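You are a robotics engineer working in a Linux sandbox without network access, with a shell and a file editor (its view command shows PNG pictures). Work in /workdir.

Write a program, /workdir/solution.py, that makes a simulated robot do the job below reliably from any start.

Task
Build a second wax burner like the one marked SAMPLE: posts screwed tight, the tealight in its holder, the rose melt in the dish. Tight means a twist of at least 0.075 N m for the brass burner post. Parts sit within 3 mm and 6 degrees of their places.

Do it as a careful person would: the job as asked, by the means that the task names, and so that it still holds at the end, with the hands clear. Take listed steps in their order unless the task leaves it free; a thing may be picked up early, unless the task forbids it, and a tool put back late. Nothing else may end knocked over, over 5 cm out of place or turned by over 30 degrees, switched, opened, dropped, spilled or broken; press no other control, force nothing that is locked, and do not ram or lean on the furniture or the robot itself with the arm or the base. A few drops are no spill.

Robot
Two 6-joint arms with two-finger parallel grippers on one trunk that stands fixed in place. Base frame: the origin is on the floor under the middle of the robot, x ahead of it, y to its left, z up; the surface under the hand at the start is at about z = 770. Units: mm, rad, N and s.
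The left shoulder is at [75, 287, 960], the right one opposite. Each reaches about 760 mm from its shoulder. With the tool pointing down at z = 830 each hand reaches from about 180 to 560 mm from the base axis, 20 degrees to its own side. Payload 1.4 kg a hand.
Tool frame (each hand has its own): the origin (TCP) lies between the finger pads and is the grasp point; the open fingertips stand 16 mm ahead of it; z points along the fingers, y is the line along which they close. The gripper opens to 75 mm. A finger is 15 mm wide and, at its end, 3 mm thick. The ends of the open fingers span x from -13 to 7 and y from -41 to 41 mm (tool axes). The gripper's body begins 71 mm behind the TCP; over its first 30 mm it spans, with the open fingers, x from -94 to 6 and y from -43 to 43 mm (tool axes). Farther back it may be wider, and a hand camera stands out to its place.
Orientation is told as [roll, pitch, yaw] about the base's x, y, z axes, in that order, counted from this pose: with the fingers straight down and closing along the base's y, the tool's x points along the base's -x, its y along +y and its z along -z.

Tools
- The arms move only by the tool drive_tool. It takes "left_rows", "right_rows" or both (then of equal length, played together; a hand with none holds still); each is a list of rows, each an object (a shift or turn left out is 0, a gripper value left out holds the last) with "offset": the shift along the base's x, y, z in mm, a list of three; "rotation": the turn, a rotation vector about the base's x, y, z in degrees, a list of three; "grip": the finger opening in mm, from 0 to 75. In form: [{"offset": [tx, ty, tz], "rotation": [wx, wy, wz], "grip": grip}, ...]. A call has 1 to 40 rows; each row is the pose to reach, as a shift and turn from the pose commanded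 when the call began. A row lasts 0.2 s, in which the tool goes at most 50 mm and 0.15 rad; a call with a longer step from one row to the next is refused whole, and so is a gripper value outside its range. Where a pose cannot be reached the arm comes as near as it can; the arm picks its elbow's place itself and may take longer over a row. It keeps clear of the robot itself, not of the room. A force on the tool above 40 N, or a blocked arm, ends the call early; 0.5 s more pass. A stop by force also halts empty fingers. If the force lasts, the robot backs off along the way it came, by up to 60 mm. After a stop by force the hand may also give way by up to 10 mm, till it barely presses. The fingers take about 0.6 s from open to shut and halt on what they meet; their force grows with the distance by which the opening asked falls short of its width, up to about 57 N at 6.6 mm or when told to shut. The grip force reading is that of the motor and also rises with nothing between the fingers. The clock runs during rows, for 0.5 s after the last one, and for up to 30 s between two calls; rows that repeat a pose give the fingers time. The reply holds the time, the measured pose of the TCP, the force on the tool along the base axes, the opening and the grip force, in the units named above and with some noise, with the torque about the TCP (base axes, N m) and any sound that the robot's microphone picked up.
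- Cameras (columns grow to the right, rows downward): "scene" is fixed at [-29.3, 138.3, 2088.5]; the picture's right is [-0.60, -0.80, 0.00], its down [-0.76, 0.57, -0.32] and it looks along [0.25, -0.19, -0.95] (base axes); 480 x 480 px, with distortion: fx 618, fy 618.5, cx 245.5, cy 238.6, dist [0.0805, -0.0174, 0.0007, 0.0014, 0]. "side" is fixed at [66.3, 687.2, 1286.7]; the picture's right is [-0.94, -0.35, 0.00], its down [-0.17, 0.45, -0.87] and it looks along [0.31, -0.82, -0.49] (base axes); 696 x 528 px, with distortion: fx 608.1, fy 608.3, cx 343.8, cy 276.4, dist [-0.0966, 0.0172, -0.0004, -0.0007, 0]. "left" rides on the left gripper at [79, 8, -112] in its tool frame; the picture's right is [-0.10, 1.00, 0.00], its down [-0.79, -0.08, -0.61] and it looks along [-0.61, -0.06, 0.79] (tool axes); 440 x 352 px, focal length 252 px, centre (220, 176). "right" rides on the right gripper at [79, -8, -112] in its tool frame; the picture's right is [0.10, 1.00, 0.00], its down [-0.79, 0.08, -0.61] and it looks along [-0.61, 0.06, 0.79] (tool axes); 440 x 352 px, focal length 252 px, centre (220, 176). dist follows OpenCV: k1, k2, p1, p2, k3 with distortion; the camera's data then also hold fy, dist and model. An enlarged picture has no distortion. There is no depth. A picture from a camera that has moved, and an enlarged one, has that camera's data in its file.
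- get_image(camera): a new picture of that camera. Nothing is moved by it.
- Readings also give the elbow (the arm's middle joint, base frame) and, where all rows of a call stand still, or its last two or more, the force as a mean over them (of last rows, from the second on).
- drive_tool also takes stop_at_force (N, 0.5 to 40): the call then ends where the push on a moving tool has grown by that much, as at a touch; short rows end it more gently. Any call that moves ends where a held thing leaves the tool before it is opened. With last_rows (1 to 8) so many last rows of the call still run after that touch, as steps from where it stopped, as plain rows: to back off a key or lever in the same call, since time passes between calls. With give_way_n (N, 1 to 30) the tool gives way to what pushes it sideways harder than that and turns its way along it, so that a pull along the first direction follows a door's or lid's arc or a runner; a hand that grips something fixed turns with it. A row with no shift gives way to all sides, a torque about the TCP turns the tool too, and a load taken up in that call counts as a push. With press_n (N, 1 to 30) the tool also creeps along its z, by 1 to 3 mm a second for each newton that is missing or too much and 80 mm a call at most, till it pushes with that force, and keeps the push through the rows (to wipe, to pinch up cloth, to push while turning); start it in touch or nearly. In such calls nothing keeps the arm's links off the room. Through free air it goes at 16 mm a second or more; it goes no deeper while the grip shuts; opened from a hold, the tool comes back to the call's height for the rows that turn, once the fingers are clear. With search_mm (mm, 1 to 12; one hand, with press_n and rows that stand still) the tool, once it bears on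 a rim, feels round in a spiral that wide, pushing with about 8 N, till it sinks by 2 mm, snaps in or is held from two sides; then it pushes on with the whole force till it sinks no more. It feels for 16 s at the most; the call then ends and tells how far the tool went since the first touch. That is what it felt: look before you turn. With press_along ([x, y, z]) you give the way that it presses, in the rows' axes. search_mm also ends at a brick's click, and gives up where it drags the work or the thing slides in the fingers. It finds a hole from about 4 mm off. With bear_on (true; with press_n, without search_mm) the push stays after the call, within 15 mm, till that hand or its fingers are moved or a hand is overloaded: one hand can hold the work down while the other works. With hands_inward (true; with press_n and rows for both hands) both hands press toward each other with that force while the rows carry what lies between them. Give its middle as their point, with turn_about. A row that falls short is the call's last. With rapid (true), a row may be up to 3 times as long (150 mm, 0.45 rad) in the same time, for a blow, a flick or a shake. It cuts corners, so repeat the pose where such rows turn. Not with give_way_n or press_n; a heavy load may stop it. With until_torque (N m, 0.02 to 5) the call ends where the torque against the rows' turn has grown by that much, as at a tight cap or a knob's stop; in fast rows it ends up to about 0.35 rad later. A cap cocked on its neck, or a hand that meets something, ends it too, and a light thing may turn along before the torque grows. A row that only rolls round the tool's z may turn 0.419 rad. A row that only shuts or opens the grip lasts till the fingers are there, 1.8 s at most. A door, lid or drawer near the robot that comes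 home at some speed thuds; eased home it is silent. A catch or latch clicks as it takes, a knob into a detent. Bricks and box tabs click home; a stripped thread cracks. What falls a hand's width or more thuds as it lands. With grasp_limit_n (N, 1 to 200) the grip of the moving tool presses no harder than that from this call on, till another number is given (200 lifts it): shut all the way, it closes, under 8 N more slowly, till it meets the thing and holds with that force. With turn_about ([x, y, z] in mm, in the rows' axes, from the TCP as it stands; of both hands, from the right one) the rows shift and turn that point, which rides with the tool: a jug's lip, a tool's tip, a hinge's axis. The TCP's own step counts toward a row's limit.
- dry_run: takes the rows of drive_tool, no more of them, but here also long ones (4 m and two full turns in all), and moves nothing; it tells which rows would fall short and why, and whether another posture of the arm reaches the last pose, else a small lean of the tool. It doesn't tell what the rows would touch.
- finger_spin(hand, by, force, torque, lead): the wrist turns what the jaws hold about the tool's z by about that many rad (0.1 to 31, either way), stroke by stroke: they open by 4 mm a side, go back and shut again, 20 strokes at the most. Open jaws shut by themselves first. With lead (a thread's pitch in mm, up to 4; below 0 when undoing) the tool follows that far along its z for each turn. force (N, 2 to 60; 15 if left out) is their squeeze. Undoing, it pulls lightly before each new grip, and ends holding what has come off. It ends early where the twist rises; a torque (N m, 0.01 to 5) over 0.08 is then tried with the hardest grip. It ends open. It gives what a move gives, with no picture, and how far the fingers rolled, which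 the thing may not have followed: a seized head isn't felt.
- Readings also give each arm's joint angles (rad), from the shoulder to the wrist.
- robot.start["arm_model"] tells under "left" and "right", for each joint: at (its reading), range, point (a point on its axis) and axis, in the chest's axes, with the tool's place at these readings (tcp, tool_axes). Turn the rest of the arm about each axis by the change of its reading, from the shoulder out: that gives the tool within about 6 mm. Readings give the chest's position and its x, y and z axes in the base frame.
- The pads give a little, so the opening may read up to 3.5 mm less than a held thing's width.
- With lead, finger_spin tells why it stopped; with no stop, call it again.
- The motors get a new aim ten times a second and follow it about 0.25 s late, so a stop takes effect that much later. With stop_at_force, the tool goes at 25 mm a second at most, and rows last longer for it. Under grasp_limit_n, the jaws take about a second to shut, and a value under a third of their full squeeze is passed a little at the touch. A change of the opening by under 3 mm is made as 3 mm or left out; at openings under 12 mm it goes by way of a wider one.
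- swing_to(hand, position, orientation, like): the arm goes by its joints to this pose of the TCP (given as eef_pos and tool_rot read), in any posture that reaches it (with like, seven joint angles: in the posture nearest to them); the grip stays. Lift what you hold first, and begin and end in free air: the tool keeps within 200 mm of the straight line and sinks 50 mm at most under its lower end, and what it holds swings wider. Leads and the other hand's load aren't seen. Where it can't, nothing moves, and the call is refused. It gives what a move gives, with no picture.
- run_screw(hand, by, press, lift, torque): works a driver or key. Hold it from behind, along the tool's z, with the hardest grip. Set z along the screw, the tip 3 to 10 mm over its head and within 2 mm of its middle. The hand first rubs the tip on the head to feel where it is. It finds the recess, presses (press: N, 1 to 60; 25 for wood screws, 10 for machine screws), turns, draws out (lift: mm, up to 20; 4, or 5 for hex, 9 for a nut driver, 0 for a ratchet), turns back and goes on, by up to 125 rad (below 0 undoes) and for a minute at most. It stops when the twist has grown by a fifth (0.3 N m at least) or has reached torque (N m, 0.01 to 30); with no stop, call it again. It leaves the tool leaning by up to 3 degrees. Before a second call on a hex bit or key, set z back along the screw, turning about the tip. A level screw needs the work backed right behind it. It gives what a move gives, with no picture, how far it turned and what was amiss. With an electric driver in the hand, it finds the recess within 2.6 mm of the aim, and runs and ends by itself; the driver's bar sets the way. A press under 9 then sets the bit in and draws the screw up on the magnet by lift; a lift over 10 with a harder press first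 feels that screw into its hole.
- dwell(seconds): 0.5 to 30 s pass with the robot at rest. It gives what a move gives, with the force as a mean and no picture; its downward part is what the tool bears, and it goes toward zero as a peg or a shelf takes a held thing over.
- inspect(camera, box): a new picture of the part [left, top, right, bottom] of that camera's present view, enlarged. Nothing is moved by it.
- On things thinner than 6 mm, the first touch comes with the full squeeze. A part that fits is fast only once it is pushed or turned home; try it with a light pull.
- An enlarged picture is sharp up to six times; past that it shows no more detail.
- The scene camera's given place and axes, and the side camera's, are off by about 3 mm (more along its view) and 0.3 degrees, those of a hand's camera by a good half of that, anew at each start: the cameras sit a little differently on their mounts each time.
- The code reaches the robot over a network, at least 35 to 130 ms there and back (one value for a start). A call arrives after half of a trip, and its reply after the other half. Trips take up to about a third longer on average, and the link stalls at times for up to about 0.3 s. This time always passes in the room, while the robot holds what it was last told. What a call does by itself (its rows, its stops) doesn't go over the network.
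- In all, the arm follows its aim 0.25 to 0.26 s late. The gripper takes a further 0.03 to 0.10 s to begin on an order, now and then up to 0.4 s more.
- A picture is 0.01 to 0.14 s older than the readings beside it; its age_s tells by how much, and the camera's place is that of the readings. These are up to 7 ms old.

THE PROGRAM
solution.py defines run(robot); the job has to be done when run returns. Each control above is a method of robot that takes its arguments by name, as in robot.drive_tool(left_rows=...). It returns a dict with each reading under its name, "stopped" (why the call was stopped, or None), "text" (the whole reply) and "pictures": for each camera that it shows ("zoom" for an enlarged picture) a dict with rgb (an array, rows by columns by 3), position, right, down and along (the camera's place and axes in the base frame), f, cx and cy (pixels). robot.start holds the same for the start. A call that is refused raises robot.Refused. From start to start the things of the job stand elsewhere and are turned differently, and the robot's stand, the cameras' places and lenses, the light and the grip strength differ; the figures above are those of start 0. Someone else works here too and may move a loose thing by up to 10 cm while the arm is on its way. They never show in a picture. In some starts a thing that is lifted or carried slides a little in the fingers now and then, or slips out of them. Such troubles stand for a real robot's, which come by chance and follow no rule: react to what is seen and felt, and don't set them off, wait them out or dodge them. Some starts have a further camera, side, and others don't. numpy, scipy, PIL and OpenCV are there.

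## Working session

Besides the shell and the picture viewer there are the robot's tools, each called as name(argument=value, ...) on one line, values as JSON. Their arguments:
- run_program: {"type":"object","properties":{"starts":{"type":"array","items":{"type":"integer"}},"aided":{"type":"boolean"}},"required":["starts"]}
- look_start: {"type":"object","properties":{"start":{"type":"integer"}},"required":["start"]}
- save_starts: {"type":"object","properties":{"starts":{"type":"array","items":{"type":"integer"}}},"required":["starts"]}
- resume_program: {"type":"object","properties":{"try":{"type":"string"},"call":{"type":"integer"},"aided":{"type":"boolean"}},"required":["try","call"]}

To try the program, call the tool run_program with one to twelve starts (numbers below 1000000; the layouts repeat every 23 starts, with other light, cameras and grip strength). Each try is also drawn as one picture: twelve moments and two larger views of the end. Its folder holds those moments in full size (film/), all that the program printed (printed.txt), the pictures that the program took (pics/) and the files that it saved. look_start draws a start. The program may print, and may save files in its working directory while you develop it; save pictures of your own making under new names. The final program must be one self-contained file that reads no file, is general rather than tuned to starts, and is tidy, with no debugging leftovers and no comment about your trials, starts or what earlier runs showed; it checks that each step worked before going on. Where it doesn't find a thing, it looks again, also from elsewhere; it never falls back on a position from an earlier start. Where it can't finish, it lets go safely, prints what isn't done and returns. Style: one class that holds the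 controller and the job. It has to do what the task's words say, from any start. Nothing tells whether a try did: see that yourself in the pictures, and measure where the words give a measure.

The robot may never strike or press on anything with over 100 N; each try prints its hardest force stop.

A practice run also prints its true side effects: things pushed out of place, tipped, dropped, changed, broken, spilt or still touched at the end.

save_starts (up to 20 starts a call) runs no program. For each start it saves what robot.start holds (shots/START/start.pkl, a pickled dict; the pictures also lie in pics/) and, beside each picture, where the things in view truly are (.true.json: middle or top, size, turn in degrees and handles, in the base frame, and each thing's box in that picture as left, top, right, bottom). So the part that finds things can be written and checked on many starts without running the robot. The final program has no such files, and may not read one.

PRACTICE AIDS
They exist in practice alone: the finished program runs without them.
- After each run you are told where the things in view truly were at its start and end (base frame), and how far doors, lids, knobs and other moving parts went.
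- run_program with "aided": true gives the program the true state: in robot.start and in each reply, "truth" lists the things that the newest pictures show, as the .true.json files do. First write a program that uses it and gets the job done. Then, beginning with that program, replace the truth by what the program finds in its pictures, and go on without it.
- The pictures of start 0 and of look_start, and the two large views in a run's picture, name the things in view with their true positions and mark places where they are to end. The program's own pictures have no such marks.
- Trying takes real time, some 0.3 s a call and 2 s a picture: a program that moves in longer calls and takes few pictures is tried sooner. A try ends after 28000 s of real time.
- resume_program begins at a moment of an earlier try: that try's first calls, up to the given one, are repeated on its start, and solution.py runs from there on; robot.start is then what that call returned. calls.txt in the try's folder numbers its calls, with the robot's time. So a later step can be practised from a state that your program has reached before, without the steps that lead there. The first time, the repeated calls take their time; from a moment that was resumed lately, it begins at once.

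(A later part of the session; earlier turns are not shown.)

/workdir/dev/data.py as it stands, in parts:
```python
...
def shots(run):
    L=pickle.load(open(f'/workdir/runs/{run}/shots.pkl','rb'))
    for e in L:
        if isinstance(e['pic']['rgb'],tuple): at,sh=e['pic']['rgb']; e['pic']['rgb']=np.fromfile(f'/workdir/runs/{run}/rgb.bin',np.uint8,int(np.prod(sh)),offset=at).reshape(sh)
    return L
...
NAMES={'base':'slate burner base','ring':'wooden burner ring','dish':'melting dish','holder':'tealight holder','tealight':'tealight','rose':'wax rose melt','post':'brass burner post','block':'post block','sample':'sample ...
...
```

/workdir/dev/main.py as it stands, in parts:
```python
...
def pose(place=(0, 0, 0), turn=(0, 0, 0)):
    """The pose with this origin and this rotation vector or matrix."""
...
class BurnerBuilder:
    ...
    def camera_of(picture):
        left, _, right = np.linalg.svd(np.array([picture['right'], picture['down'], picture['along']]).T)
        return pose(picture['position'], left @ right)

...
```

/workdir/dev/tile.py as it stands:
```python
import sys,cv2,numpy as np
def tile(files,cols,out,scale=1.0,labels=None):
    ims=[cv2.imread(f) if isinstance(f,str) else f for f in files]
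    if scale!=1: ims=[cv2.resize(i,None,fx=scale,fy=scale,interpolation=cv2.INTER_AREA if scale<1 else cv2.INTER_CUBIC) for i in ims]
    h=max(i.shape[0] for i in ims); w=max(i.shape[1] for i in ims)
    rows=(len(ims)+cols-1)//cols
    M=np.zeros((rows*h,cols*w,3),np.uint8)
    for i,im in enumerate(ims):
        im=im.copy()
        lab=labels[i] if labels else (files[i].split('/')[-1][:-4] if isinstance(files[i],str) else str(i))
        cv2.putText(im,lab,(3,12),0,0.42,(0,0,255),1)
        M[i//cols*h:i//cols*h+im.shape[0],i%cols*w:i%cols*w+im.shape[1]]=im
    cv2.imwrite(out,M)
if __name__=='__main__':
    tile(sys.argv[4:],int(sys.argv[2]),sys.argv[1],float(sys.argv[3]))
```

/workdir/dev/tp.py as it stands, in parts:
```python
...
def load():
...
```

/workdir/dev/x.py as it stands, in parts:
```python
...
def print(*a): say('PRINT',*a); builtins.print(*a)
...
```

```bash
cd /workdir/dev; cat > /tmp/r4.py <<'E'
from data import *
out=[]
for p in sorted(glob.glob('/workdir/runs/0[45]*')):
    run=os.path.basename(p)
    try: L=pickle.load(open(p+'/shots.pkl','rb'))
    except Exception: continue
    E=[e for e in L if e.get('seat') and e['seat'][0]=='rose']
    if not E or not E[-1]['truth']: continue
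    e=E[-1]; T={}
    for x in L:
        if x['call']>=e['call']-30:
            for t in x['truth'] or []: T[t['name']]=t
    if not all(NAMES[k] in T for k in('rose','dish','ring','base')): continue
    c={k:np.array(T[NAMES[k]]['centre'][:2],float) for k in('rose','dish','ring','base')}
    P=e['parts']; m={k:P[k].pose[:2,3] for k in('dish','ring','base')}; m['rose']=e['seat'][1][:2,3]
    eye=np.array(e['pic']['position'])[:2]; d=m['rose']-eye; d/=np.linalg.norm(d)
    out.append(dict(run=run,c=c,m=m,d=d,yaw=T[NAMES['rose']]['yaw'],call=e['call'],T=T[NAMES['rose']]))
pickle.dump(out,open('/tmp/rose.pkl','wb'))
print(len(out),out[0]['T'])
for a,b in(('rose','dish'),('rose','base'),('dish','ring'),('dish','base'),('ring','base')):
    R=np.array([o['c'][a]-o['c'][b] for o in out]); print(a,b,'mean',R.mean(0),'sd',R.std(0),'hist',dict(zip(*np.unique(np.linalg.norm(R,axis=1).round(1),return_counts=True))).items().__repr__().replace('np.float64','').replace('np.int64',''))
for a,b in(('rose','dish'),('dish','ring')):
    R=np.array([(o['m'][a]-o['m'][b])-(o['c'][a]-o['c'][b]) for o in out]); D=np.array([o['d'] for o in out]); y=np.radians([o['yaw'] for o in out])
    print('meas err',a,b,R.mean(0),R.std(0),'along',(R*D).sum(1).mean().round(2),(R*D).sum(1).std().round(2),'across',np.cross(D,R).mean().round(2),np.cross(D,R).std().round(2))
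    Q=np.c_[R[:,0]*np.cos(y)+R[:,1]*np.sin(y),-R[:,0]*np.sin(y)+R[:,1]*np.cos(y)]; print('  in rose frame',Q.mean(0),Q.std(0))
R=np.array([o['m']['rose']-o['m']['dish'] for o in out]); print('measured rose-dish',R.mean(0),R.std(0))
E
PYTHONPATH=.:$PYTHONPATH python3 /tmp/r4.py 2>&1 | grep -v Deprec
```

```text
  print('meas err',a,b,R.mean(0),R.std(0),'along',(R*D).sum(1).mean().round(2),(R*D).sum(1).std().round(2),'across',np.cross(D,R).mean().round(2),np.cross(D,R).std().round(2))
75 {'name': 'wax rose melt', 'centre': [487.0, -210.0, 896.0], 'size': [33.0, 32.0, 34.0], 'yaw': 36.0, 'tilt': 0, 'foot_top_z': [879.0, 913.0]}
rose dish mean [ 0.08 -0.07] sd [0.92 0.91] hist dict_items([((0.0), (9)), ((1.0), (36)), ((1.4), (22)), ((2.0), (1)), ((2.2), (5)), ((2.8), (1)), ((3.2), (1))])
rose base mean [0.09 0.08] sd [1.16 1.19] hist dict_items([((0.0), (14)), ((1.0), (20)), ((1.4), (14)), ((2.0), (9)), ((2.2), (11)), ((2.8), (1)), ((3.0), (3)), ((3.2), (2)), ((3.6), (1))])
dish ring mean [ 0.16 -0.01] sd [0.78 0.77] hist dict_items([((0.0), (13)), ((1.0), (37)), ((1.4), (23)), ((2.2), (2))])
dish base mean [0.01 0.15] sd [0.92 0.95] hist dict_items([((0.0), (7)), ((1.0), (40)), ((1.4), (14)), ((2.0), (6)), ((2.2), (8))])
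ring base mean [-0.15  0.16] sd [0.53 0.52] hist dict_items([((0.0), (33)), ((1.0), (39)), ((1.4), (3))])
meas err rose dish [ 0.13 -0.09] [0.57 0.57] along 0.32 0.63 across 0.07 0.41
  in rose frame [ 0.11 -0.02] [0.61 0.54]
meas err dish ring [-0.25 -0.08] [1.04 0.85] along -0.31 0.88 across -0.06 1.0
  in rose frame [-0.14 -0.11] [1.02 0.9 ]
measured rose-dish [ 0.21 -0.15] [0.84 0.76]
```

```bash
cd /workdir/dev; cat >> /tmp/r4.py <<'E'
print('-----')
for o in out:
    L=pickle.load(open(f"/workdir/runs/{o['run']}/shots.pkl",'rb')); e=[e for e in L if e['call']==o['call']][0]; P=e['parts']
    o['dl']=P['ring'].pose[:2,:2]@P['dish'].local[:2,3]; o['rl']=P['base'].pose[:2,:2]@P['ring'].local[:2,3]; o['aim']=P['dish'].pose[:2,:2]@P['rose'].local[:2,3]
    o['nudged']=sum('nudge rose' in l for l in open(f"/workdir/runs/{o['run']}/log.txt"))
new=[o for o in out if o['run']>='050']
print(len(new),sum(o['nudged']>0 for o in new))
def sd(f): R=np.array([f(o) for o in new]); return R.mean(0),R.std(0)
print('dish.local err',*sd(lambda o:o['dl']-(o['c']['dish']-o['c']['ring'])),'dish.local',*sd(lambda o:o['dl']))
print('ring.local err',*sd(lambda o:o['rl']-(o['c']['ring']-o['c']['base'])),'ring.local',*sd(lambda o:o['rl']))
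print('rose-base',*sd(lambda o:o['c']['rose']-o['c']['base']),'rose-dish',*sd(lambda o:o['c']['rose']-o['c']['dish']))
print('rose-aim measured',*sd(lambda o:o['m']['rose']-o['m']['dish']-o['aim']),'aim',*sd(lambda o:o['aim']))
print('rose-aim true',*sd(lambda o:o['c']['rose']-o['c']['dish']-o['aim']))
for o in new:
    if np.linalg.norm(o['c']['rose']-o['c']['base'])>2.1: print(o['run'],'rose-base',o['c']['rose']-o['c']['base'],'dish-base',o['c']['dish']-o['c']['base'],'ring-base',o['c']['ring']-o['c']['base'],'dl',o['dl'],'rl',o['rl'],'meas rose-dish',o['m']['rose']-o['m']['dish'],o['nudged'],o['d'])
E
PYTHONPATH=.:$PYTHONPATH python3 /tmp/r4.py 2>&1 | sed -n '/-----/,$p'
```

```text
-----
62 23
dish.local err [-0.12  0.16] [0.48 0.47] dish.local [-0.02  0.27] [0.64 0.59]
ring.local err [ 0.08 -0.19] [0.57 0.57] ring.local [-0.04 -0.01] [0.24 0.19]
rose-base [-0.1   0.35] [1.   1.08] rose-dish [-0.06  0.06] [0.76 0.9 ]
rose-aim measured [0.   0.09] [0.61 0.58] aim [ 0.01 -0.13] [0.32 0.29]
rose-aim true [-0.08  0.2 ] [0.76 0.83]
050_start1111 rose-base [-2. -1.] dish-base [-2.  0.] ring-base [0. 1.] dl [-1.41 -0.14] rl [-0.24  0.23] meas rose-dish [-0.25 -0.75] 0 [ 0.73 -0.68]
050_start1117 rose-base [0. 3.] dish-base [0. 2.] ring-base [0. 1.] dl [0.26 0.47] rl [-0.01 -0.02] meas rose-dish [0.01 1.  ] 0 [0.97 0.25]
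050_start1125 rose-base [-1.  2.] dish-base [0. 1.] ring-base [0. 0.] dl [-0.17  0.45] rl [-0.42  0.53] meas rose-dish [-0.38  0.37] 0 [ 0.7  -0.71]
051_start1141 rose-base [1. 2.] dish-base [0. 1.] ring-base [0. 1.] dl [0.11 0.17] rl [-0.15 -0.02] meas rose-dish [0.96 0.43] 0 [ 0.54 -0.84]
051_start1144 rose-base [-1.  3.] dish-base [-1.  2.] ring-base [0. 1.] dl [-1.21  0.94] rl [-0.12  0.01] meas rose-dish [0.07 0.5 ] 0 [ 0.68 -0.73]
051_start1145 rose-base [-2. -1.] dish-base [-2.  0.] ring-base [-1.  0.] dl [-1.15  0.28] rl [-0.42  0.06] meas rose-dish [ 0.52 -0.95] 1 [ 0.69 -0.72]
053_start1190 rose-base [-2.  1.] dish-base [-1.  1.] ring-base [0. 1.] dl [-1.14 -0.32] rl [-0.06 -0.01] meas rose-dish [-0.43  0.15] 1 [0.7  0.71]
054_start1196 rose-base [ 1. -3.] dish-base [ 0. -1.] ring-base [ 0. -1.] dl [ 0.58 -0.12] rl [-0.07 -0.04] meas rose-dish [ 0.25 -0.9 ] 0 [ 0.75 -0.66]
056_start1204 rose-base [0. 3.] dish-base [0. 1.] ring-base [0. 0.] dl [0.3  0.79] rl [-0.   -0.08] meas rose-dish [-0.32  0.63] 0 [-0.25 -0.97]
056_start1225 rose-base [-1.  2.] dish-base [0. 1.] ring-base [0. 1.] dl [-0.37  0.37] rl [-0.05 -0.01] meas rose-dish [-0.35  0.41] 0 [ 0.67 -0.74]
056_start1229 rose-base [-2. -1.] dish-base [-2. -1.] ring-base [-1. -1.] dl [-0.4  -0.07] rl [-0.03  0.08] meas rose-dish [ 0.09 -0.37] 1 [ 0.73 -0.68]
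```

```bash
cd /workdir/dev; ./mk; cp -r ../src /tmp/src_057; grep -n "open(\|pickle\|truth" ../solution.py | head
```

```text
2126 solution.py
```

run_program(starts=[1224,2001,2002,2003,2004,2005,2006,2007,2008,2009,2010,2011], aided=false)

```text
start 1224: the program ran to its end; ended at 1877 s after 937 calls; force stops 0; side effects: none; picture: runs/057_start1224/film.png
truly, at the start (base frame, mm): slate burner base middle [448.0, 0.0, 784.0], turned 91.0 degrees; tealight holder middle [517.0, -399.0, 777.0], turned 27.0 degrees; tealight middle [538.0, -142.0, 778.0], turned 43.0 degrees; wooden burner ring middle [411.0, -234.0, 776.0], turned -76.0 degrees; melting dish middle [579.0, 120.0, 782.0], turned -54.0 degrees; wax rose melt middle [699.0, 149.0, 787.0], turned 44.0 degrees; brass burner post middle [440.0, 264.0, 824.0], turned -99.0 degrees; brass burner post middle [432.0, 210.0, 824.0], turned -99.0 degrees; brass burner post middle [423.0, 156.0, 824.0], turned -99.0 degrees; measuring jug middle [465.0, -582.0, 830.0], turned 70.0 degrees; post block middle [432.0, 210.0, 781.0], turned -99.0 degrees; six-petal silicone mould middle [678.0, -400.0, 1119.0], turned 90.0 degrees; nine-petal silicone mould middle [678.0, -510.0, 1119.0], turned 120.0 degrees
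truly, at the end (base frame, mm): slate burner base middle [371.0, -49.0, 784.0], turned 66.0 degrees; tealight holder middle [371.0, -49.0, 793.0], turned 14.0 degrees; tealight middle [372.0, -48.0, 799.0], turned 55.0 degrees; wooden burner ring middle [371.0, -50.0, 881.0], turned -54.0 degrees; melting dish middle [370.0, -51.0, 887.0], turned -58.0 degrees; wax rose melt middle [371.0, -50.0, 896.0], turned 15.0 degrees; brass burner post middle [329.0, -30.0, 838.0], turned -139.0 degrees; brass burner post middle [376.0, -95.0, 838.0], turned -93.0 degrees; brass burner post middle [409.0, -23.0, 838.0], turned 172.0 degrees; measuring jug middle [465.0, -582.0, 830.0], turned 70.0 degrees; post block middle [426.0, 208.0, 781.0], turned -99.0 degrees; six-petal silicone mould middle [678.0, -400.0, 1119.0], turned 90.0 degrees; top hutch drawer middle [477.0, -300.0, 604.0], slid to 0.0 (shut 0.0, open 368.0); nine-petal silicone mould middle [678.0, -510.0, 1119.0], turned 120.0 degrees; small candle box middle [678.0, 320.0, 1147.0], turned -90.0 degrees
truly, parts that move: top hutch drawer slides from 0 (shut) to 368 (open) mm: 0 at the start, 0 to 0 on the way, 0 at the end; middle hutch drawer slides from 0 (shut) to 368 (open) mm: 0 at the start, 0 to 0 on the way, 0 at the end; left hutch door turns from 0 (shut) to 108 (open) degrees: 0 at the start, 0 to 0 on the way, 0 at the end
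The wax burner is built.

start 2001: the program ran to its end; ended at 1719 s after 858 calls; force stops 0; side effects: none; picture: runs/057_start2001/film.png
truly, at the start (base frame, mm): slate burner base middle [434.0, -13.0, 784.0], turned -1.0 degrees; tealight holder middle [306.0, -213.0, 777.0], turned 171.0 degrees; tealight middle [335.0, -394.0, 778.0], turned 141.0 degrees; wooden burner ring middle [435.0, -230.0, 776.0], turned -97.0 degrees; melting dish middle [304.0, 49.0, 782.0], turned -73.0 degrees; wax rose melt middle [361.0, 286.0, 787.0], turned -61.0 degrees; brass burner post middle [574.0, 99.0, 824.0], turned -99.0 degrees; brass burner post middle [565.0, 45.0, 824.0], turned -99.0 degrees; brass burner post middle [557.0, -9.0, 824.0], turned -99.0 degrees; post block middle [565.0, 45.0, 781.0], turned -99.0 degrees; small candle box middle [618.0, 40.0, 1147.0], turned -92.0 degrees; sample wax burner middle [632.0, -230.0, 846.0], turned -90.0 degrees; small candle box middle [628.0, 140.0, 1147.0], turned -95.0 degrees; small candle box middle [618.0, 230.0, 1147.0], turned -85.0 degrees; six-petal silicone mould middle [628.0, -400.0, 1119.0], turned 90.0 degrees; top hutch drawer middle [427.0, -300.0, 604.0], slid to 0.0 (shut 0.0, open 368.0)
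truly, at the end (base frame, mm): slate burner base middle [347.0, -68.0, 784.0], turned -41.0 degrees; tealight holder middle [348.0, -68.0, 793.0], turned 150.0 degrees; tealight middle [347.0, -68.0, 799.0], turned -150.0 degrees; wooden burner ring middle [347.0, -68.0, 881.0], turned -41.0 degrees; melting dish middle [347.0, -67.0, 887.0], turned -67.0 degrees; wax rose melt middle [347.0, -66.0, 896.0], turned -113.0 degrees; brass burner post middle [377.0, -33.0, 838.0], turned 180.0 degrees; brass burner post middle [302.0, -59.0, 838.0], turned -124.0 degrees; brass burner post middle [362.0, -111.0, 838.0], turned -69.0 degrees; measuring jug middle [415.0, -582.0, 830.0], turned 70.0 degrees; six-petal silicone mould middle [628.0, -400.0, 1119.0], turned 90.0 degrees; nine-petal silicone mould middle [628.0, -510.0, 1119.0], turned 120.0 degrees; small candle box middle [628.0, 320.0, 1147.0], turned -90.0 degrees; small candle box middle [618.0, 230.0, 1147.0], turned -85.0 degrees; top hutch drawer middle [427.0, -300.0, 604.0], slid to 0.0 (shut 0.0, open 368.0); sample wax burner middle [632.0, -230.0, 846.0], turned -90.0 degrees
truly, parts that move: top hutch drawer slides from 0 (shut) to 368 (open) mm: 0 at the start, 0 to 0 on the way, 0 at the end; middle hutch drawer slides from 0 (shut) to 368 (open) mm: 0 at the start, 0 to 0 on the way, 0 at the end; left hutch door turns from 0 (shut) to 108 (open) degrees: 0 at the start, 0 to 0 on the way, 0 at the end
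The wax burner is built.

start 2002: the program ran to its end; ended at 1683 s after 831 calls; force stops 0; side effects: none; picture: runs/057_start2002/film.png
truly, at the start (base frame, mm): slate burner base middle [470.0, 59.0, 784.0], turned 101.0 degrees; tealight holder middle [396.0, -128.0, 777.0], turned -20.0 degrees; tealight middle [553.0, -251.0, 778.0], turned 162.0 degrees; wooden burner ring middle [523.0, -111.0, 776.0], turned -88.0 degrees; melting dish middle [453.0, 200.0, 782.0], turned -64.0 degrees; wax rose melt middle [371.0, 374.0, 787.0], turned -64.0 degrees; brass burner post middle [618.0, 321.0, 824.0], turned -97.0 degrees; brass burner post middle [611.0, 267.0, 824.0], turned -97.0 degrees; brass burner post middle [604.0, 212.0, 824.0], turned -97.0 degrees; measuring jug middle [465.0, -482.0, 830.0], turned 70.0 degrees; post block middle [611.0, 267.0, 781.0], turned -97.0 degrees; small candle box middle [678.0, 240.0, 1147.0], turned -95.0 degrees; small candle box middle [668.0, 330.0, 1147.0], turned -85.0 degrees; small candle box middle [668.0, 140.0, 1147.0], turned -92.0 degrees; nine-petal silicone mould middle [678.0, -410.0, 1119.0], turned 120.0 degrees; six-petal silicone mould middle [678.0, -300.0, 1119.0], turned 90.0 degrees
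truly, at the end (base frame, mm): slate burner base middle [394.0, 81.0, 784.0], turned 75.0 degrees; tealight holder middle [393.0, 81.0, 793.0], turned -14.0 degrees; tealight middle [394.0, 81.0, 799.0], turned -116.0 degrees; wooden burner ring middle [393.0, 80.0, 881.0], turned -45.0 degrees; melting dish middle [392.0, 80.0, 887.0], turned -100.0 degrees; wax rose melt middle [393.0, 80.0, 896.0], turned -109.0 degrees; brass burner post middle [349.0, 92.0, 838.0], turned -146.0 degrees; brass burner post middle [426.0, 113.0, 838.0], turned -178.0 degrees; brass burner post middle [406.0, 36.0, 838.0], turned -94.0 degrees; measuring jug middle [465.0, -482.0, 830.0], turned 70.0 degrees; post block middle [600.0, 267.0, 781.0], turned -100.0 degrees; nine-petal silicone mould middle [678.0, -410.0, 1119.0], turned 120.0 degrees; small candle box middle [668.0, 330.0, 1147.0], turned -85.0 degrees; small candle box middle [678.0, 420.0, 1147.0], turned -90.0 degrees; six-petal silicone mould middle [678.0, -300.0, 1119.0], turned 90.0 degrees
truly, parts that move: top hutch drawer slides from 0 (shut) to 368 (open) mm: 0 at the start, 0 to 0 on the way, 0 at the end; middle hutch drawer slides from 0 (shut) to 368 (open) mm: 0 at the start, 0 to 0 on the way, 0 at the end; left hutch door turns from 0 (shut) to 108 (open) degrees: 0 at the start, 0 to 0 on the way, 0 at the end
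The wax burner is built.

start 2003: the program ran to its end; ended at 1862 s after 909 calls; force stops 0; side effects: none; picture: runs/057_start2003/film.png
truly, at the start (base frame, mm): slate burner base middle [528.0, -26.0, 784.0], turned -141.0 degrees; tealight holder middle [325.0, -178.0, 777.0], turned 79.0 degrees; tealight middle [323.0, -16.0, 778.0], turned -71.0 degrees; wooden burner ring middle [438.0, -205.0, 776.0], turned -80.0 degrees; melting dish middle [346.0, 99.0, 782.0], turned -103.0 degrees; wax rose melt middle [594.0, 184.0, 787.0], turned 70.0 degrees; brass burner post middle [436.0, 263.0, 824.0], turned -92.0 degrees; brass burner post middle [434.0, 208.0, 824.0], turned -92.0 degrees; brass burner post middle [433.0, 154.0, 824.0], turned -92.0 degrees; post block middle [434.0, 208.0, 781.0], turned -92.0 degrees; small candle box middle [618.0, 40.0, 1147.0], turned -92.0 degrees; sample wax burner middle [632.0, -230.0, 846.0], turned -90.0 degrees
truly, at the end (base frame, mm): slate burner base middle [335.0, -28.0, 784.0], turned -151.0 degrees; tealight holder middle [335.0, -27.0, 793.0], turned 73.0 degrees; tealight middle [334.0, -28.0, 799.0], turned 28.0 degrees; wooden burner ring middle [334.0, -27.0, 881.0], turned -31.0 degrees; melting dish middle [334.0, -28.0, 887.0], turned -73.0 degrees; wax rose melt middle [334.0, -29.0, 896.0], turned 28.0 degrees; brass burner post middle [289.0, -27.0, 838.0], turned -116.0 degrees; brass burner post middle [358.0, 12.0, 838.0], turned -157.0 degrees; brass burner post middle [357.0, -68.0, 838.0], turned -93.0 degrees; measuring jug middle [414.0, -583.0, 830.0], turned 70.0 degrees; post block middle [429.0, 209.0, 781.0], turned -92.0 degrees; six-petal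 silicone mould middle [628.0, -400.0, 1119.0], turned 90.0 degrees; nine-petal silicone mould middle [628.0, -510.0, 1119.0], turned 120.0 degrees; small candle box middle [628.0, 320.0, 1147.0], turned -90.0 degrees; small candle box middle [618.0, 230.0, 1147.0], turned -85.0 degrees; top hutch drawer middle [427.0, -300.0, 604.0], slid to 0.0 (shut 0.0, open 368.0)
truly, parts that move: top hutch drawer slides from 0 (shut) to 368 (open) mm: 0 at the start, 0 to 0 on the way, 0 at the end; left hutch door turns from 0 (shut) to 108 (open) degrees: 0 at the start, 0 to 0 on the way, 0 at the end; middle hutch drawer slides from 0 (shut) to 368 (open) mm: 0 at the start, 0 to 0 on the way, 0 at the end
The wax burner is built.

start 2004: the program ran to its end; ended at 1607 s after 747 calls; force stops 0; side effects: none; picture: runs/057_start2004/film.png
truly, at the start (base frame, mm): slate burner base middle [405.0, 9.0, 784.0], turned 179.0 degrees; tealight holder middle [547.0, 82.0, 777.0], turned 133.0 degrees; tealight middle [339.0, -244.0, 778.0], turned 130.0 degrees; wooden burner ring middle [462.0, -147.0, 776.0], turned -90.0 degrees; melting dish middle [336.0, 205.0, 782.0], turned 60.0 degrees; wax rose melt middle [472.0, 371.0, 787.0], turned -90.0 degrees; brass burner post middle [446.0, 248.0, 824.0], turned -88.0 degrees; brass burner post middle [449.0, 193.0, 824.0], turned -88.0 degrees; brass burner post middle [451.0, 138.0, 824.0], turned -88.0 degrees; post block middle [449.0, 193.0, 781.0], turned -88.0 degrees; small candle box middle [618.0, 280.0, 1147.0], turned -85.0 degrees; small candle box middle [628.0, 190.0, 1147.0], turned -95.0 degrees; small candle box middle [618.0, 90.0, 1147.0], turned -92.0 degrees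; small candle box middle [628.0, 370.0, 1147.0], turned -90.0 degrees; sample wax burner middle [632.0, -180.0, 846.0], turned -90.0 degrees; top hutch drawer middle [427.0, -250.0, 604.0], slid to 0.0 (shut 0.0, open 368.0)
truly, at the end (base frame, mm): slate burner base middle [343.0, 63.0, 784.0], turned 151.0 degrees; tealight holder middle [343.0, 63.0, 793.0], turned 64.0 degrees; tealight middle [344.0, 64.0, 799.0], turned -119.0 degrees; wooden burner ring middle [343.0, 63.0, 881.0], turned -89.0 degrees; melting dish middle [342.0, 62.0, 887.0], turned 16.0 degrees; wax rose melt middle [343.0, 62.0, 896.0], turned -139.0 degrees; brass burner post middle [389.0, 63.0, 838.0], turned 147.0 degrees; brass burner post middle [320.0, 102.0, 838.0], turned -143.0 degrees; brass burner post middle [321.0, 23.0, 838.0], turned -81.0 degrees; measuring jug middle [415.0, -532.0, 830.0], turned 70.0 degrees; post block middle [443.0, 192.0, 781.0], turned -86.0 degrees; small candle box middle [628.0, 370.0, 1147.0], turned -90.0 degrees; small candle box middle [618.0, 280.0, 1147.0], turned -85.0 degrees; top hutch drawer middle [427.0, -250.0, 604.0], slid to 0.0 (shut 0.0, open 368.0); small candle box middle [628.0, 190.0, 1147.0], turned -95.0 degrees
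truly, parts that move: top hutch drawer slides from 0 (shut) to 368 (open) mm: 0 at the start, 0 to 0 on the way, 0 at the end; left hutch door turns from 0 (shut) to 108 (open) degrees: 0 at the start, 0 to 0 on the way, 0 at the end; middle hutch drawer slides from 0 (shut) to 368 (open) mm: 0 at the start, 0 to 0 on the way, 0 at the end
The wax burner is built.

start 2005: the program ran to its end; ended at 1758 s after 822 calls; force stops 0; side effects: none; picture: runs/057_start2005/film.png
truly, at the start (base frame, mm): slate burner base middle [497.0, 5.0, 784.0], turned 65.0 degrees; tealight holder middle [367.0, 73.0, 777.0], turned 89.0 degrees; tealight middle [367.0, -3.0, 778.0], turned 142.0 degrees; wooden burner ring middle [442.0, -246.0, 776.0], turned 65.0 degrees; melting dish middle [371.0, 165.0, 782.0], turned -179.0 degrees; wax rose melt middle [285.0, 173.0, 787.0], turned -94.0 degrees; brass burner post middle [541.0, 291.0, 824.0], turned -123.0 degrees; brass burner post middle [511.0, 245.0, 824.0], turned -123.0 degrees; brass burner post middle [481.0, 199.0, 824.0], turned -123.0 degrees; post block middle [511.0, 245.0, 781.0], turned -123.0 degrees; small candle box middle [618.0, 280.0, 1147.0], turned -85.0 degrees; small candle box middle [628.0, 190.0, 1147.0], turned -95.0 degrees; small candle box middle [628.0, 370.0, 1147.0], turned -90.0 degrees; small candle box middle [618.0, 90.0, 1147.0], turned -92.0 degrees; sample wax burner middle [632.0, -180.0, 846.0], turned -90.0 degrees
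truly, at the end (base frame, mm): slate burner base middle [352.0, -19.0, 784.0], turned 34.0 degrees; tealight holder middle [352.0, -18.0, 793.0], turned 23.0 degrees; tealight middle [352.0, -19.0, 799.0], turned 106.0 degrees; wooden burner ring middle [351.0, -18.0, 881.0], turned 154.0 degrees; melting dish middle [351.0, -18.0, 887.0], turned 145.0 degrees; wax rose melt middle [351.0, -18.0, 896.0], turned -107.0 degrees; brass burner post middle [332.0, -60.0, 838.0], turned -86.0 degrees; brass burner post middle [326.0, 19.0, 838.0], turned 154.0 degrees; brass burner post middle [397.0, -15.0, 838.0], turned 99.0 degrees; measuring jug middle [414.0, -533.0, 830.0], turned 70.0 degrees; post block middle [502.0, 246.0, 781.0], turned -126.0 degrees; six-petal silicone mould middle [628.0, -350.0, 1119.0], turned 90.0 degrees; nine-petal silicone mould middle [628.0, -460.0, 1119.0], turned 120.0 degrees; small candle box middle [628.0, 370.0, 1147.0], turned -90.0 degrees; small candle box middle [618.0, 280.0, 1147.0], turned -85.0 degrees; top hutch drawer middle [427.0, -250.0, 604.0], slid to 0.0 (shut 0.0, open 368.0)
truly, parts that move: top hutch drawer slides from 0 (shut) to 368 (open) mm: 0 at the start, 0 to 0 on the way, 0 at the end; middle hutch drawer slides from 0 (shut) to 368 (open) mm: 0 at the start, 0 to 0 on the way, 0 at the end; left hutch door turns from 0 (shut) to 108 (open) degrees: 0 at the start, 0 to 0 on the way, 0 at the end
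The wax burner is built.

start 2006: the program ran to its end; ended at 1853 s after 945 calls; force stops 0; side effects: none; picture: runs/057_start2006/film.png
truly, at the start (base frame, mm): slate burner base middle [448.0, 0.0, 784.0], turned 91.0 degrees; tealight holder middle [517.0, -400.0, 777.0], turned 27.0 degrees; tealight middle [537.0, -143.0, 778.0], turned 43.0 degrees; wooden burner ring middle [411.0, -234.0, 776.0], turned -76.0 degrees; melting dish middle [579.0, 120.0, 782.0], turned -54.0 degrees; wax rose melt middle [699.0, 149.0, 787.0], turned 44.0 degrees; brass burner post middle [441.0, 264.0, 824.0], turned -99.0 degrees; brass burner post middle [432.0, 210.0, 824.0], turned -99.0 degrees; brass burner post middle [424.0, 156.0, 824.0], turned -99.0 degrees; post block middle [432.0, 210.0, 781.0], turned -99.0 degrees; small candle box middle [668.0, 40.0, 1147.0], turned -92.0 degrees
truly, at the end (base frame, mm): slate burner base middle [376.0, -46.0, 784.0], turned 89.0 degrees; tealight holder middle [376.0, -46.0, 793.0], turned 59.0 degrees; tealight middle [375.0, -46.0, 799.0], turned 2.0 degrees; wooden burner ring middle [375.0, -46.0, 881.0], turned -31.0 degrees; melting dish middle [374.0, -47.0, 887.0], turned -94.0 degrees; wax rose melt middle [375.0, -46.0, 896.0], turned 19.0 degrees; brass burner post middle [399.0, -6.0, 838.0], turned -164.0 degrees; brass burner post middle [398.0, -86.0, 838.0], turned -61.0 degrees; brass burner post middle [330.0, -45.0, 838.0], turned -108.0 degrees; measuring jug middle [464.0, -583.0, 830.0], turned 70.0 degrees; post block middle [426.0, 207.0, 781.0], turned -98.0 degrees; six-petal silicone mould middle [678.0, -400.0, 1119.0], turned 90.0 degrees; top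 hutch drawer middle [477.0, -300.0, 604.0], slid to 0.0 (shut 0.0, open 368.0); small candle box middle [678.0, 320.0, 1147.0], turned -90.0 degrees; nine-petal silicone mould middle [678.0, -510.0, 1119.0], turned 120.0 degrees
truly, parts that move: top hutch drawer slides from 0 (shut) to 368 (open) mm: 0 at the start, 0 to 0 on the way, 0 at the end; left hutch door turns from 0 (shut) to 108 (open) degrees: 0 at the start, 0 to 0 on the way, 0 at the end; middle hutch drawer slides from 0 (shut) to 368 (open) mm: 0 at the start, 0 to 0 on the way, 0 at the end
The wax burner is built.

start 2007: the program ran to its end; ended at 1557 s after 738 calls; force stops 0; side effects: none; picture: runs/057_start2007/film.png
truly, at the start (base frame, mm): slate burner base middle [446.0, 18.0, 784.0], turned -114.0 degrees; tealight holder middle [407.0, -330.0, 777.0], turned -146.0 degrees; tealight middle [331.0, -119.0, 778.0], turned 130.0 degrees; wooden burner ring middle [455.0, -199.0, 776.0], turned -83.0 degrees; melting dish middle [306.0, 176.0, 782.0], turned 90.0 degrees; wax rose melt middle [547.0, 321.0, 787.0], turned -77.0 degrees; brass burner post middle [422.0, 283.0, 824.0], turned -79.0 degrees; brass burner post middle [432.0, 229.0, 824.0], turned -79.0 degrees; brass burner post middle [443.0, 175.0, 824.0], turned -79.0 degrees; measuring jug middle [415.0, -532.0, 830.0], turned 70.0 degrees; post block middle [432.0, 229.0, 781.0], turned -79.0 degrees; small candle box middle [618.0, 280.0, 1147.0], turned -85.0 degrees; small candle box middle [628.0, 190.0, 1147.0], turned -95.0 degrees; six-petal silicone mould middle [628.0, -350.0, 1119.0], turned 90.0 degrees; small candle box middle [628.0, 370.0, 1147.0], turned -90.0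 degrees; small candle box middle [618.0, 90.0, 1147.0], turned -92.0 degrees
truly, at the end (base frame, mm): slate burner base middle [360.0, 36.0, 784.0], turned -135.0 degrees; tealight holder middle [360.0, 36.0, 793.0], turned -112.0 degrees; tealight middle [360.0, 35.0, 799.0], turned -146.0 degrees; wooden burner ring middle [360.0, 36.0, 881.0], turned -15.0 degrees; melting dish middle [359.0, 36.0, 887.0], turned 100.0 degrees; wax rose melt middle [360.0, 35.0, 896.0], turned -117.0 degrees; brass burner post middle [372.0, 80.0, 838.0], turned -144.0 degrees; brass burner post middle [316.0, 24.0, 838.0], turned -100.0 degrees; brass burner post middle [392.0, 3.0, 838.0], turned -50.0 degrees; measuring jug middle [415.0, -532.0, 830.0], turned 70.0 degrees; post block middle [425.0, 227.0, 781.0], turned -80.0 degrees; six-petal silicone mould middle [628.0, -350.0, 1119.0], turned 90.0 degrees; small candle box middle [628.0, 370.0, 1147.0], turned -90.0 degrees; small candle box middle [618.0, 280.0, 1147.0], turned -85.0 degrees; top hutch drawer middle [427.0, -250.0, 604.0], slid to 0.0 (shut 0.0, open 368.0); small candle box middle [628.0, 190.0, 1147.0], turned -95.0 degrees
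truly, parts that move: top hutch drawer slides from 0 (shut) to 368 (open) mm: 0 at the start, 0 to 0 on the way, 0 at the end; left hutch door turns from 0 (shut) to 108 (open) degrees: 0 at the start, 0 to 0 on the way, 0 at the end; middle hutch drawer slides from 0 (shut) to 368 (open) mm: 0 at the start, 0 to 0 on the way, 0 at the end
The wax burner is built.

start 2008: the program ran to its end; ended at 1879 s after 937 calls; force stops 0; side effects: none; picture: runs/057_start2008/film.png
truly, at the start (base frame, mm): slate burner base middle [480.0, 51.0, 784.0], turned 120.0 degrees; tealight holder middle [310.0, -96.0, 777.0], turned -5.0 degrees; tealight middle [355.0, -219.0, 778.0], turned 91.0 degrees; wooden burner ring middle [465.0, -155.0, 776.0], turned -101.0 degrees; melting dish middle [337.0, 78.0, 782.0], turned -88.0 degrees; wax rose melt middle [433.0, 419.0, 787.0], turned -27.0 degrees; brass burner post middle [415.0, 313.0, 824.0], turned -69.0 degrees; brass burner post middle [434.0, 262.0, 824.0], turned -69.0 degrees; brass burner post middle [454.0, 210.0, 824.0], turned -69.0 degrees; post block middle [434.0, 262.0, 781.0], turned -69.0 degrees; small candle box middle [618.0, 140.0, 1147.0], turned -92.0 degrees; small candle box middle [628.0, 240.0, 1147.0], turned -95.0 degrees; small candle box middle [618.0, 330.0, 1147.0], turned -85.0 degrees; small candle box middle [628.0, 420.0, 1147.0], turned -90.0 degrees; sample wax burner middle [632.0, -130.0, 846.0], turned -90.0 degrees; top hutch drawer middle [427.0, -200.0, 604.0], slid to 0.0 (shut 0.0, open 368.0)
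truly, at the end (base frame, mm): slate burner base middle [351.0, 61.0, 784.0], turned 64.0 degrees; tealight holder middle [351.0, 61.0, 793.0], turned -31.0 degrees; tealight middle [350.0, 61.0, 799.0], turned 0.0 degrees; wooden burner ring middle [351.0, 62.0, 881.0], turned -56.0 degrees; melting dish middle [350.0, 62.0, 887.0], turned -79.0 degrees; wax rose melt middle [349.0, 62.0, 896.0], turned -88.0 degrees; brass burner post middle [389.0, 87.0, 838.0], turned -175.0 degrees; brass burner post middle [310.0, 81.0, 838.0], turned -122.0 degrees; brass burner post middle [355.0, 15.0, 838.0], turned -55.0 degrees; measuring jug middle [415.0, -482.0, 830.0], turned 70.0 degrees; post block middle [427.0, 260.0, 781.0], turned -70.0 degrees; nine-petal silicone mould middle [628.0, -410.0, 1119.0], turned 120.0 degrees; small candle box middle [618.0, 330.0, 1147.0], turned -85.0 degrees; small candle box middle [628.0, 420.0, 1147.0], turned -90.0 degrees; six-petal silicone mould middle [628.0, -300.0, 1119.0], turned 90.0 degrees; small candle box middle [628.0, 240.0, 1147.0], turned -95.0 degrees
truly, parts that move: top hutch drawer slides from 0 (shut) to 368 (open) mm: 0 at the start, 0 to 0 on the way, 0 at the end; left hutch door turns from 0 (shut) to 108 (open) degrees: 0 at the start, 0 to 0 on the way, 0 at the end; middle hutch drawer slides from 0 (shut) to 368 (open) mm: 0 at the start, 0 to 0 on the way, 0 at the end
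The wax burner is built.

start 2009: the program ran to its end; ended at 1744 s after 855 calls; force stops 0; side effects: none; picture: runs/057_start2009/film.png
truly, at the start (base frame, mm): slate burner base middle [412.0, -28.0, 784.0], turned -88.0 degrees; tealight holder middle [284.0, -23.0, 777.0], turned -58.0 degrees; tealight middle [319.0, -313.0, 778.0], turned -120.0 degrees; wooden burner ring middle [404.0, -193.0, 776.0], turned -85.0 degrees; melting dish middle [561.0, -73.0, 782.0], turned 59.0 degrees; wax rose melt middle [443.0, 163.0, 787.0], turned 131.0 degrees; brass burner post middle [581.0, 198.0, 824.0], turned -117.0 degrees; brass burner post middle [556.0, 149.0, 824.0], turned -117.0 degrees; brass burner post middle [531.0, 100.0, 824.0], turned -117.0 degrees; small candle box middle [618.0, 40.0, 1147.0], turned -92.0 degrees; sample wax burner middle [632.0, -230.0, 846.0], turned -90.0 degrees; small candle box middle [628.0, 320.0, 1147.0], turned -90.0 degrees; small candle box middle [618.0, 230.0, 1147.0], turned -85.0 degrees; small candle box middle [628.0, 140.0, 1147.0], turned -95.0 degrees
truly, at the end (base frame, mm): slate burner base middle [358.0, 98.0, 784.0], turned -114.0 degrees; tealight holder middle [358.0, 99.0, 793.0], turned -81.0 degrees; tealight middle [357.0, 98.0, 799.0], turned -54.0 degrees; wooden burner ring middle [358.0, 98.0, 881.0], turned -114.0 degrees; melting dish middle [359.0, 98.0, 887.0], turned 56.0 degrees; wax rose melt middle [358.0, 97.0, 896.0], turned 17.0 degrees; brass burner post middle [321.0, 71.0, 838.0], turned -76.0 degrees; brass burner post middle [353.0, 144.0, 838.0], turned -149.0 degrees; brass burner post middle [401.0, 80.0, 838.0], turned 82.0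 degrees; measuring jug middle [414.0, -583.0, 830.0], turned 70.0 degrees; small candle box middle [628.0, 320.0, 1147.0], turned -90.0 degrees; post block middle [545.0, 153.0, 781.0], turned -121.0 degrees; small candle box middle [618.0, 230.0, 1147.0], turned -85.0 degrees; top hutch drawer middle [427.0, -300.0, 604.0], slid to 0.0 (shut 0.0, open 368.0); sample wax burner middle [632.0, -230.0, 846.0], turned -90.0 degrees
truly, parts that move: top hutch drawer slides from 0 (shut) to 368 (open) mm: 0 at the start, 0 to 0 on the way, 0 at the end; left hutch door turns from 0 (shut) to 108 (open) degrees: 0 at the start, 0 to 0 on the way, 0 at the end; middle hutch drawer slides from 0 (shut) to 368 (open) mm: 0 at the start, 0 to 0 on the way, 0 at the end
The wax burner is built.

start 2010: the program ran to its end; ended at 1764 s after 841 calls; force stops 0; side effects: none; picture: runs/057_start2010/film.png
truly, at the start (base frame, mm): slate burner base middle [421.0, -89.0, 784.0], turned -97.0 degrees; tealight holder middle [458.0, -203.0, 777.0], turned 98.0 degrees; tealight middle [564.0, -108.0, 778.0], turned -16.0 degrees; wooden burner ring middle [437.0, -359.0, 776.0], turned -42.0 degrees; melting dish middle [452.0, 56.0, 782.0], turned 31.0 degrees; wax rose melt middle [300.0, 66.0, 787.0], turned -120.0 degrees; brass burner post middle [555.0, 108.0, 824.0], turned -82.0 degrees; brass burner post middle [563.0, 54.0, 824.0], turned -82.0 degrees; brass burner post middle [571.0, -1.0, 824.0], turned -82.0 degrees; post block middle [563.0, 54.0, 781.0], turned -82.0 degrees; small candle box middle [618.0, 180.0, 1147.0], turned -85.0 degrees; small candle box middle [628.0, 90.0, 1147.0], turned -95.0 degrees; small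 candle box middle [618.0, -10.0, 1147.0], turned -92.0 degrees; small candle box middle [628.0, 270.0, 1147.0], turned -90.0 degrees; sample wax burner middle [632.0, -280.0, 846.0], turned -90.0 degrees
truly, at the end (base frame, mm): slate burner base middle [365.0, -91.0, 784.0], turned -132.0 degrees; tealight holder middle [365.0, -90.0, 793.0], turned 96.0 degrees; tealight middle [365.0, -90.0, 799.0], turned -46.0 degrees; wooden burner ring middle [365.0, -91.0, 881.0], turned -12.0 degrees; melting dish middle [365.0, -90.0, 887.0], turned 15.0 degrees; wax rose melt middle [365.0, -91.0, 896.0], turned -147.0 degrees; brass burner post middle [375.0, -46.0, 838.0], turned -137.0 degrees; brass burner post middle [322.0, -105.0, 838.0], turned -67.0 degrees; brass burner post middle [400.0, -121.0, 838.0], turned -18.0 degrees; measuring jug middle [415.0, -632.0, 830.0], turned 70.0 degrees; six-petal silicone mould middle [628.0, -450.0, 1119.0], turned 90.0 degrees; top hutch drawer middle [427.0, -350.0, 604.0], slid to 0.0 (shut 0.0, open 368.0); nine-petal silicone mould middle [628.0, -560.0, 1119.0], turned 120.0 degrees; small candle box middle [628.0, 270.0, 1147.0], turned -90.0 degrees; sample wax burner middle [632.0, -280.0, 846.0], turned -90.0 degrees; small candle box middle [618.0, 180.0, 1147.0], turned -85.0 degrees
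truly, parts that move: top hutch drawer slides from 0 (shut) to 368 (open) mm: 0 at the start, 0 to 0 on the way, 0 at the end; middle hutch drawer slides from 0 (shut) to 368 (open) mm: 0 at the start, 0 to 0 on the way, 0 at the end; left hutch door turns from 0 (shut) to 108 (open) degrees: 0 at the start, 0 to 0 on the way, 0 at the end
The wax burner is built.

start 2011: the program ran to its end; ended at 1661 s after 815 calls; force stops 0; side effects: none; picture: runs/057_start2011/film.png
truly, at the start (base frame, mm): slate burner base middle [421.0, -38.0, 784.0], turned -100.0 degrees; tealight holder middle [501.0, 97.0, 777.0], turned 66.0 degrees; tealight middle [391.0, -188.0, 778.0], turned -8.0 degrees; wooden burner ring middle [517.0, -235.0, 776.0], turned -86.0 degrees; melting dish middle [409.0, 98.0, 782.0], turned -87.0 degrees; wax rose melt middle [393.0, 225.0, 787.0], turned 138.0 degrees; brass burner post middle [662.0, 182.0, 824.0], turned -116.0 degrees; brass burner post middle [638.0, 132.0, 824.0], turned -116.0 degrees; brass burner post middle [614.0, 83.0, 824.0], turned -116.0 degrees; measuring jug middle [464.0, -583.0, 830.0], turned 70.0 degrees; small candle box middle [668.0, 230.0, 1147.0], turned -85.0 degrees; small candle box middle [678.0, 140.0, 1147.0], turned -95.0 degrees; small candle box middle [668.0, 40.0, 1147.0], turned -92.0 degrees; post block middle [638.0, 132.0, 781.0], turned -116.0 degrees; small candle box middle [678.0, 320.0, 1147.0], turned -90.0 degrees; six-petal silicone mould middle [678.0, -400.0, 1119.0], turned 90.0 degrees
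truly, at the end (base frame, mm): slate burner base middle [381.0, -53.0, 784.0], turned -121.0 degrees; tealight holder middle [381.0, -53.0, 793.0], turned 19.0 degrees; tealight middle [382.0, -53.0, 799.0], turned 61.0 degrees; wooden burner ring middle [380.0, -53.0, 881.0], turned -121.0 degrees; melting dish middle [381.0, -53.0, 887.0], turned -92.0 degrees; wax rose melt middle [379.0, -53.0, 896.0], turned 103.0 degrees; brass burner post middle [340.0, -75.0, 838.0], turned -92.0 degrees; brass burner post middle [382.0, -7.0, 838.0], turned 168.0 degrees; brass burner post middle [420.0, -77.0, 838.0], turned -51.0 degrees; measuring jug middle [464.0, -583.0, 830.0], turned 70.0 degrees; six-petal silicone mould middle [678.0, -400.0, 1119.0], turned 90.0 degrees; top hutch drawer middle [477.0, -300.0, 604.0], slid to 0.0 (shut 0.0, open 368.0); nine-petal silicone mould middle [678.0, -510.0, 1119.0], turned 120.0 degrees; small candle box middle [678.0, 320.0, 1147.0], turned -90.0 degrees
truly, parts that move: top hutch drawer slides from 0 (shut) to 368 (open) mm: 0 at the start, 0 to 0 on the way, 0 at the end; left hutch door turns from 0 (shut) to 108 (open) degrees: 0 at the start, 0 to 0 on the way, 0 at the end; middle hutch drawer slides from 0 (shut) to 368 (open) mm: 0 at the start, 0 to 0 on the way, 0 at the end
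The wax burner is built.
```

```bash
cd /workdir; head -c 1500 runs/057_start2001/calls.txt; echo; grep -n -i "torque" runs/057_start2001/calls.txt | tail -3 | cut -c1-300; ls runs/057_start2001; for r in runs/057_*; do echo "$r $(grep -c -i 'left the tool' $r/calls.txt) $(grep -c -i 'stopped' $r/calls.txt)"; done; cat dev/tight.py
```

```text
1 0.1 s get_image
2 0.2 s get_image
3 3.2 s drive_tool
4 6.2 s drive_tool
5 6.2 s get_image
6 6.4 s inspect
7 9.3 s drive_tool
8 9.4 s inspect
9 12.0 s drive_tool
10 12.0 s inspect
11 14.5 s drive_tool
12 14.5 s inspect
13 16.9 s drive_tool
14 16.9 s inspect
15 19.9 s drive_tool
16 20.0 s inspect
17 24.8 s drive_tool
18 24.9 s inspect
19 27.3 s drive_tool
20 27.3 s inspect
21 29.8 s drive_tool
22 29.8 s inspect
23 37.2 s drive_tool
24 37.3 s inspect
25 41.7 s drive_tool
26 45.1 s drive_tool
27 45.2 s inspect
28 48.5 s drive_tool
29 48.6 s inspect
30 52.5 s drive_tool
31 52.5 s inspect
32 56.7 s drive_tool
33 56.8 s inspect
34 59.4 s drive_tool
35 59.5 s inspect
36 66.3 s drive_tool
37 66.4 s inspect
38 68.9 s drive_tool
39 68.9 s inspect
40 71.3 s drive_tool
41 71.3 s inspect
42 76.1 s drive_tool
43 76.1 s inspect
44 79.9 s drive_tool
45 83.2 s drive_tool
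46 87.6 s drive_tool
47 87.6 s get_image
48 87.9 s inspect
49 90.2 s drive_tool
50 90.2 s inspect
51 94.5 s drive_tool
52 94.6 s get_image
53 95.0 s inspect
54 95.9 s inspect
55 97.2 s inspect
56 97.5 s inspect
57 98.2 s inspect
58 99.0 s inspect
59 99.5 s inspect
60 100.7 s inspect
61 107.5 s drive_tool
62 107.5 s inspect
63 111.3 s drive_tool
64 111.3 s inspect
65 114.5 s drive_tool
66 114.5 s inspect
67 119.4 s drive_tool
68 121.0 s drive_tool
69 121.0 s inspect
70 123.2 s drive_tool
71 127.9 s drive_tool
72 127.9 s inspect
73 131.2 s drive_tool
74 131.3 s get_image
75 131.4 s inspect
76 132.2 s inspect
77 136.8 s drive_t
calls.txt
film
film.png
pics
printed.txt
solution.py
runs/057_start1224 0 0
runs/057_start2001 0 0
runs/057_start2002 0 0
runs/057_start2003 0 0
runs/057_start2004 0 0
runs/057_start2005 0 0
runs/057_start2006 0 0
runs/057_start2007 0 0
runs/057_start2008 0 0
runs/057_start2009 0 0
runs/057_start2010 0 0
runs/057_start2011 0 0
from data import *
import re
for run in sys.argv[1:]:
    L=pickle.load(open(f'/workdir/runs/{run}/shots.pkl','rb')); log=open(f'/workdir/runs/{run}/log.txt').read().split('\n')
    stops=[int(l.split()[1]) for l in log if l.strip().startswith('STOP') and 'torque' in l]
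    marks=[(int(l.split()[0]),l.split()[2:]) for l in log if re.match(r'\d+ \d+s (screw|mount_post|install)',l)]
    for (c,w),(d,w2) in zip(marks,marks[1:]):
        if w[0]!='screw': continue
        name=' '.join(w[1:3]); seq=[]
        for e in L:
            if c<e['call']<=d and e['truth']:
                B=[t for t in e['truth'] if t['name']==NAMES['base']]; P=[t for t in e['truth'] if t['name']==NAMES['post']]; p=e['parts'][name].pose
                if B and P and p is not None:
                    t=min(P,key=lambda t:np.linalg.norm(p[:2,3]-t['centre'][:2])); seq.append((e['call'],wrap(t['yaw']-B[0]['yaw']),B[0]['yaw']))
        out=[]
        for a,b in list(zip(seq,seq[1:]))[-7:]: out.append('%s%4d/%3d'%('S' if any(a[0]<s<=b[0] for s in stops) else ' ',-wrap(b[1]-a[1]),-wrap(b[2]-a[2])))
        print(run[-4:],name,' '.join(out))
```

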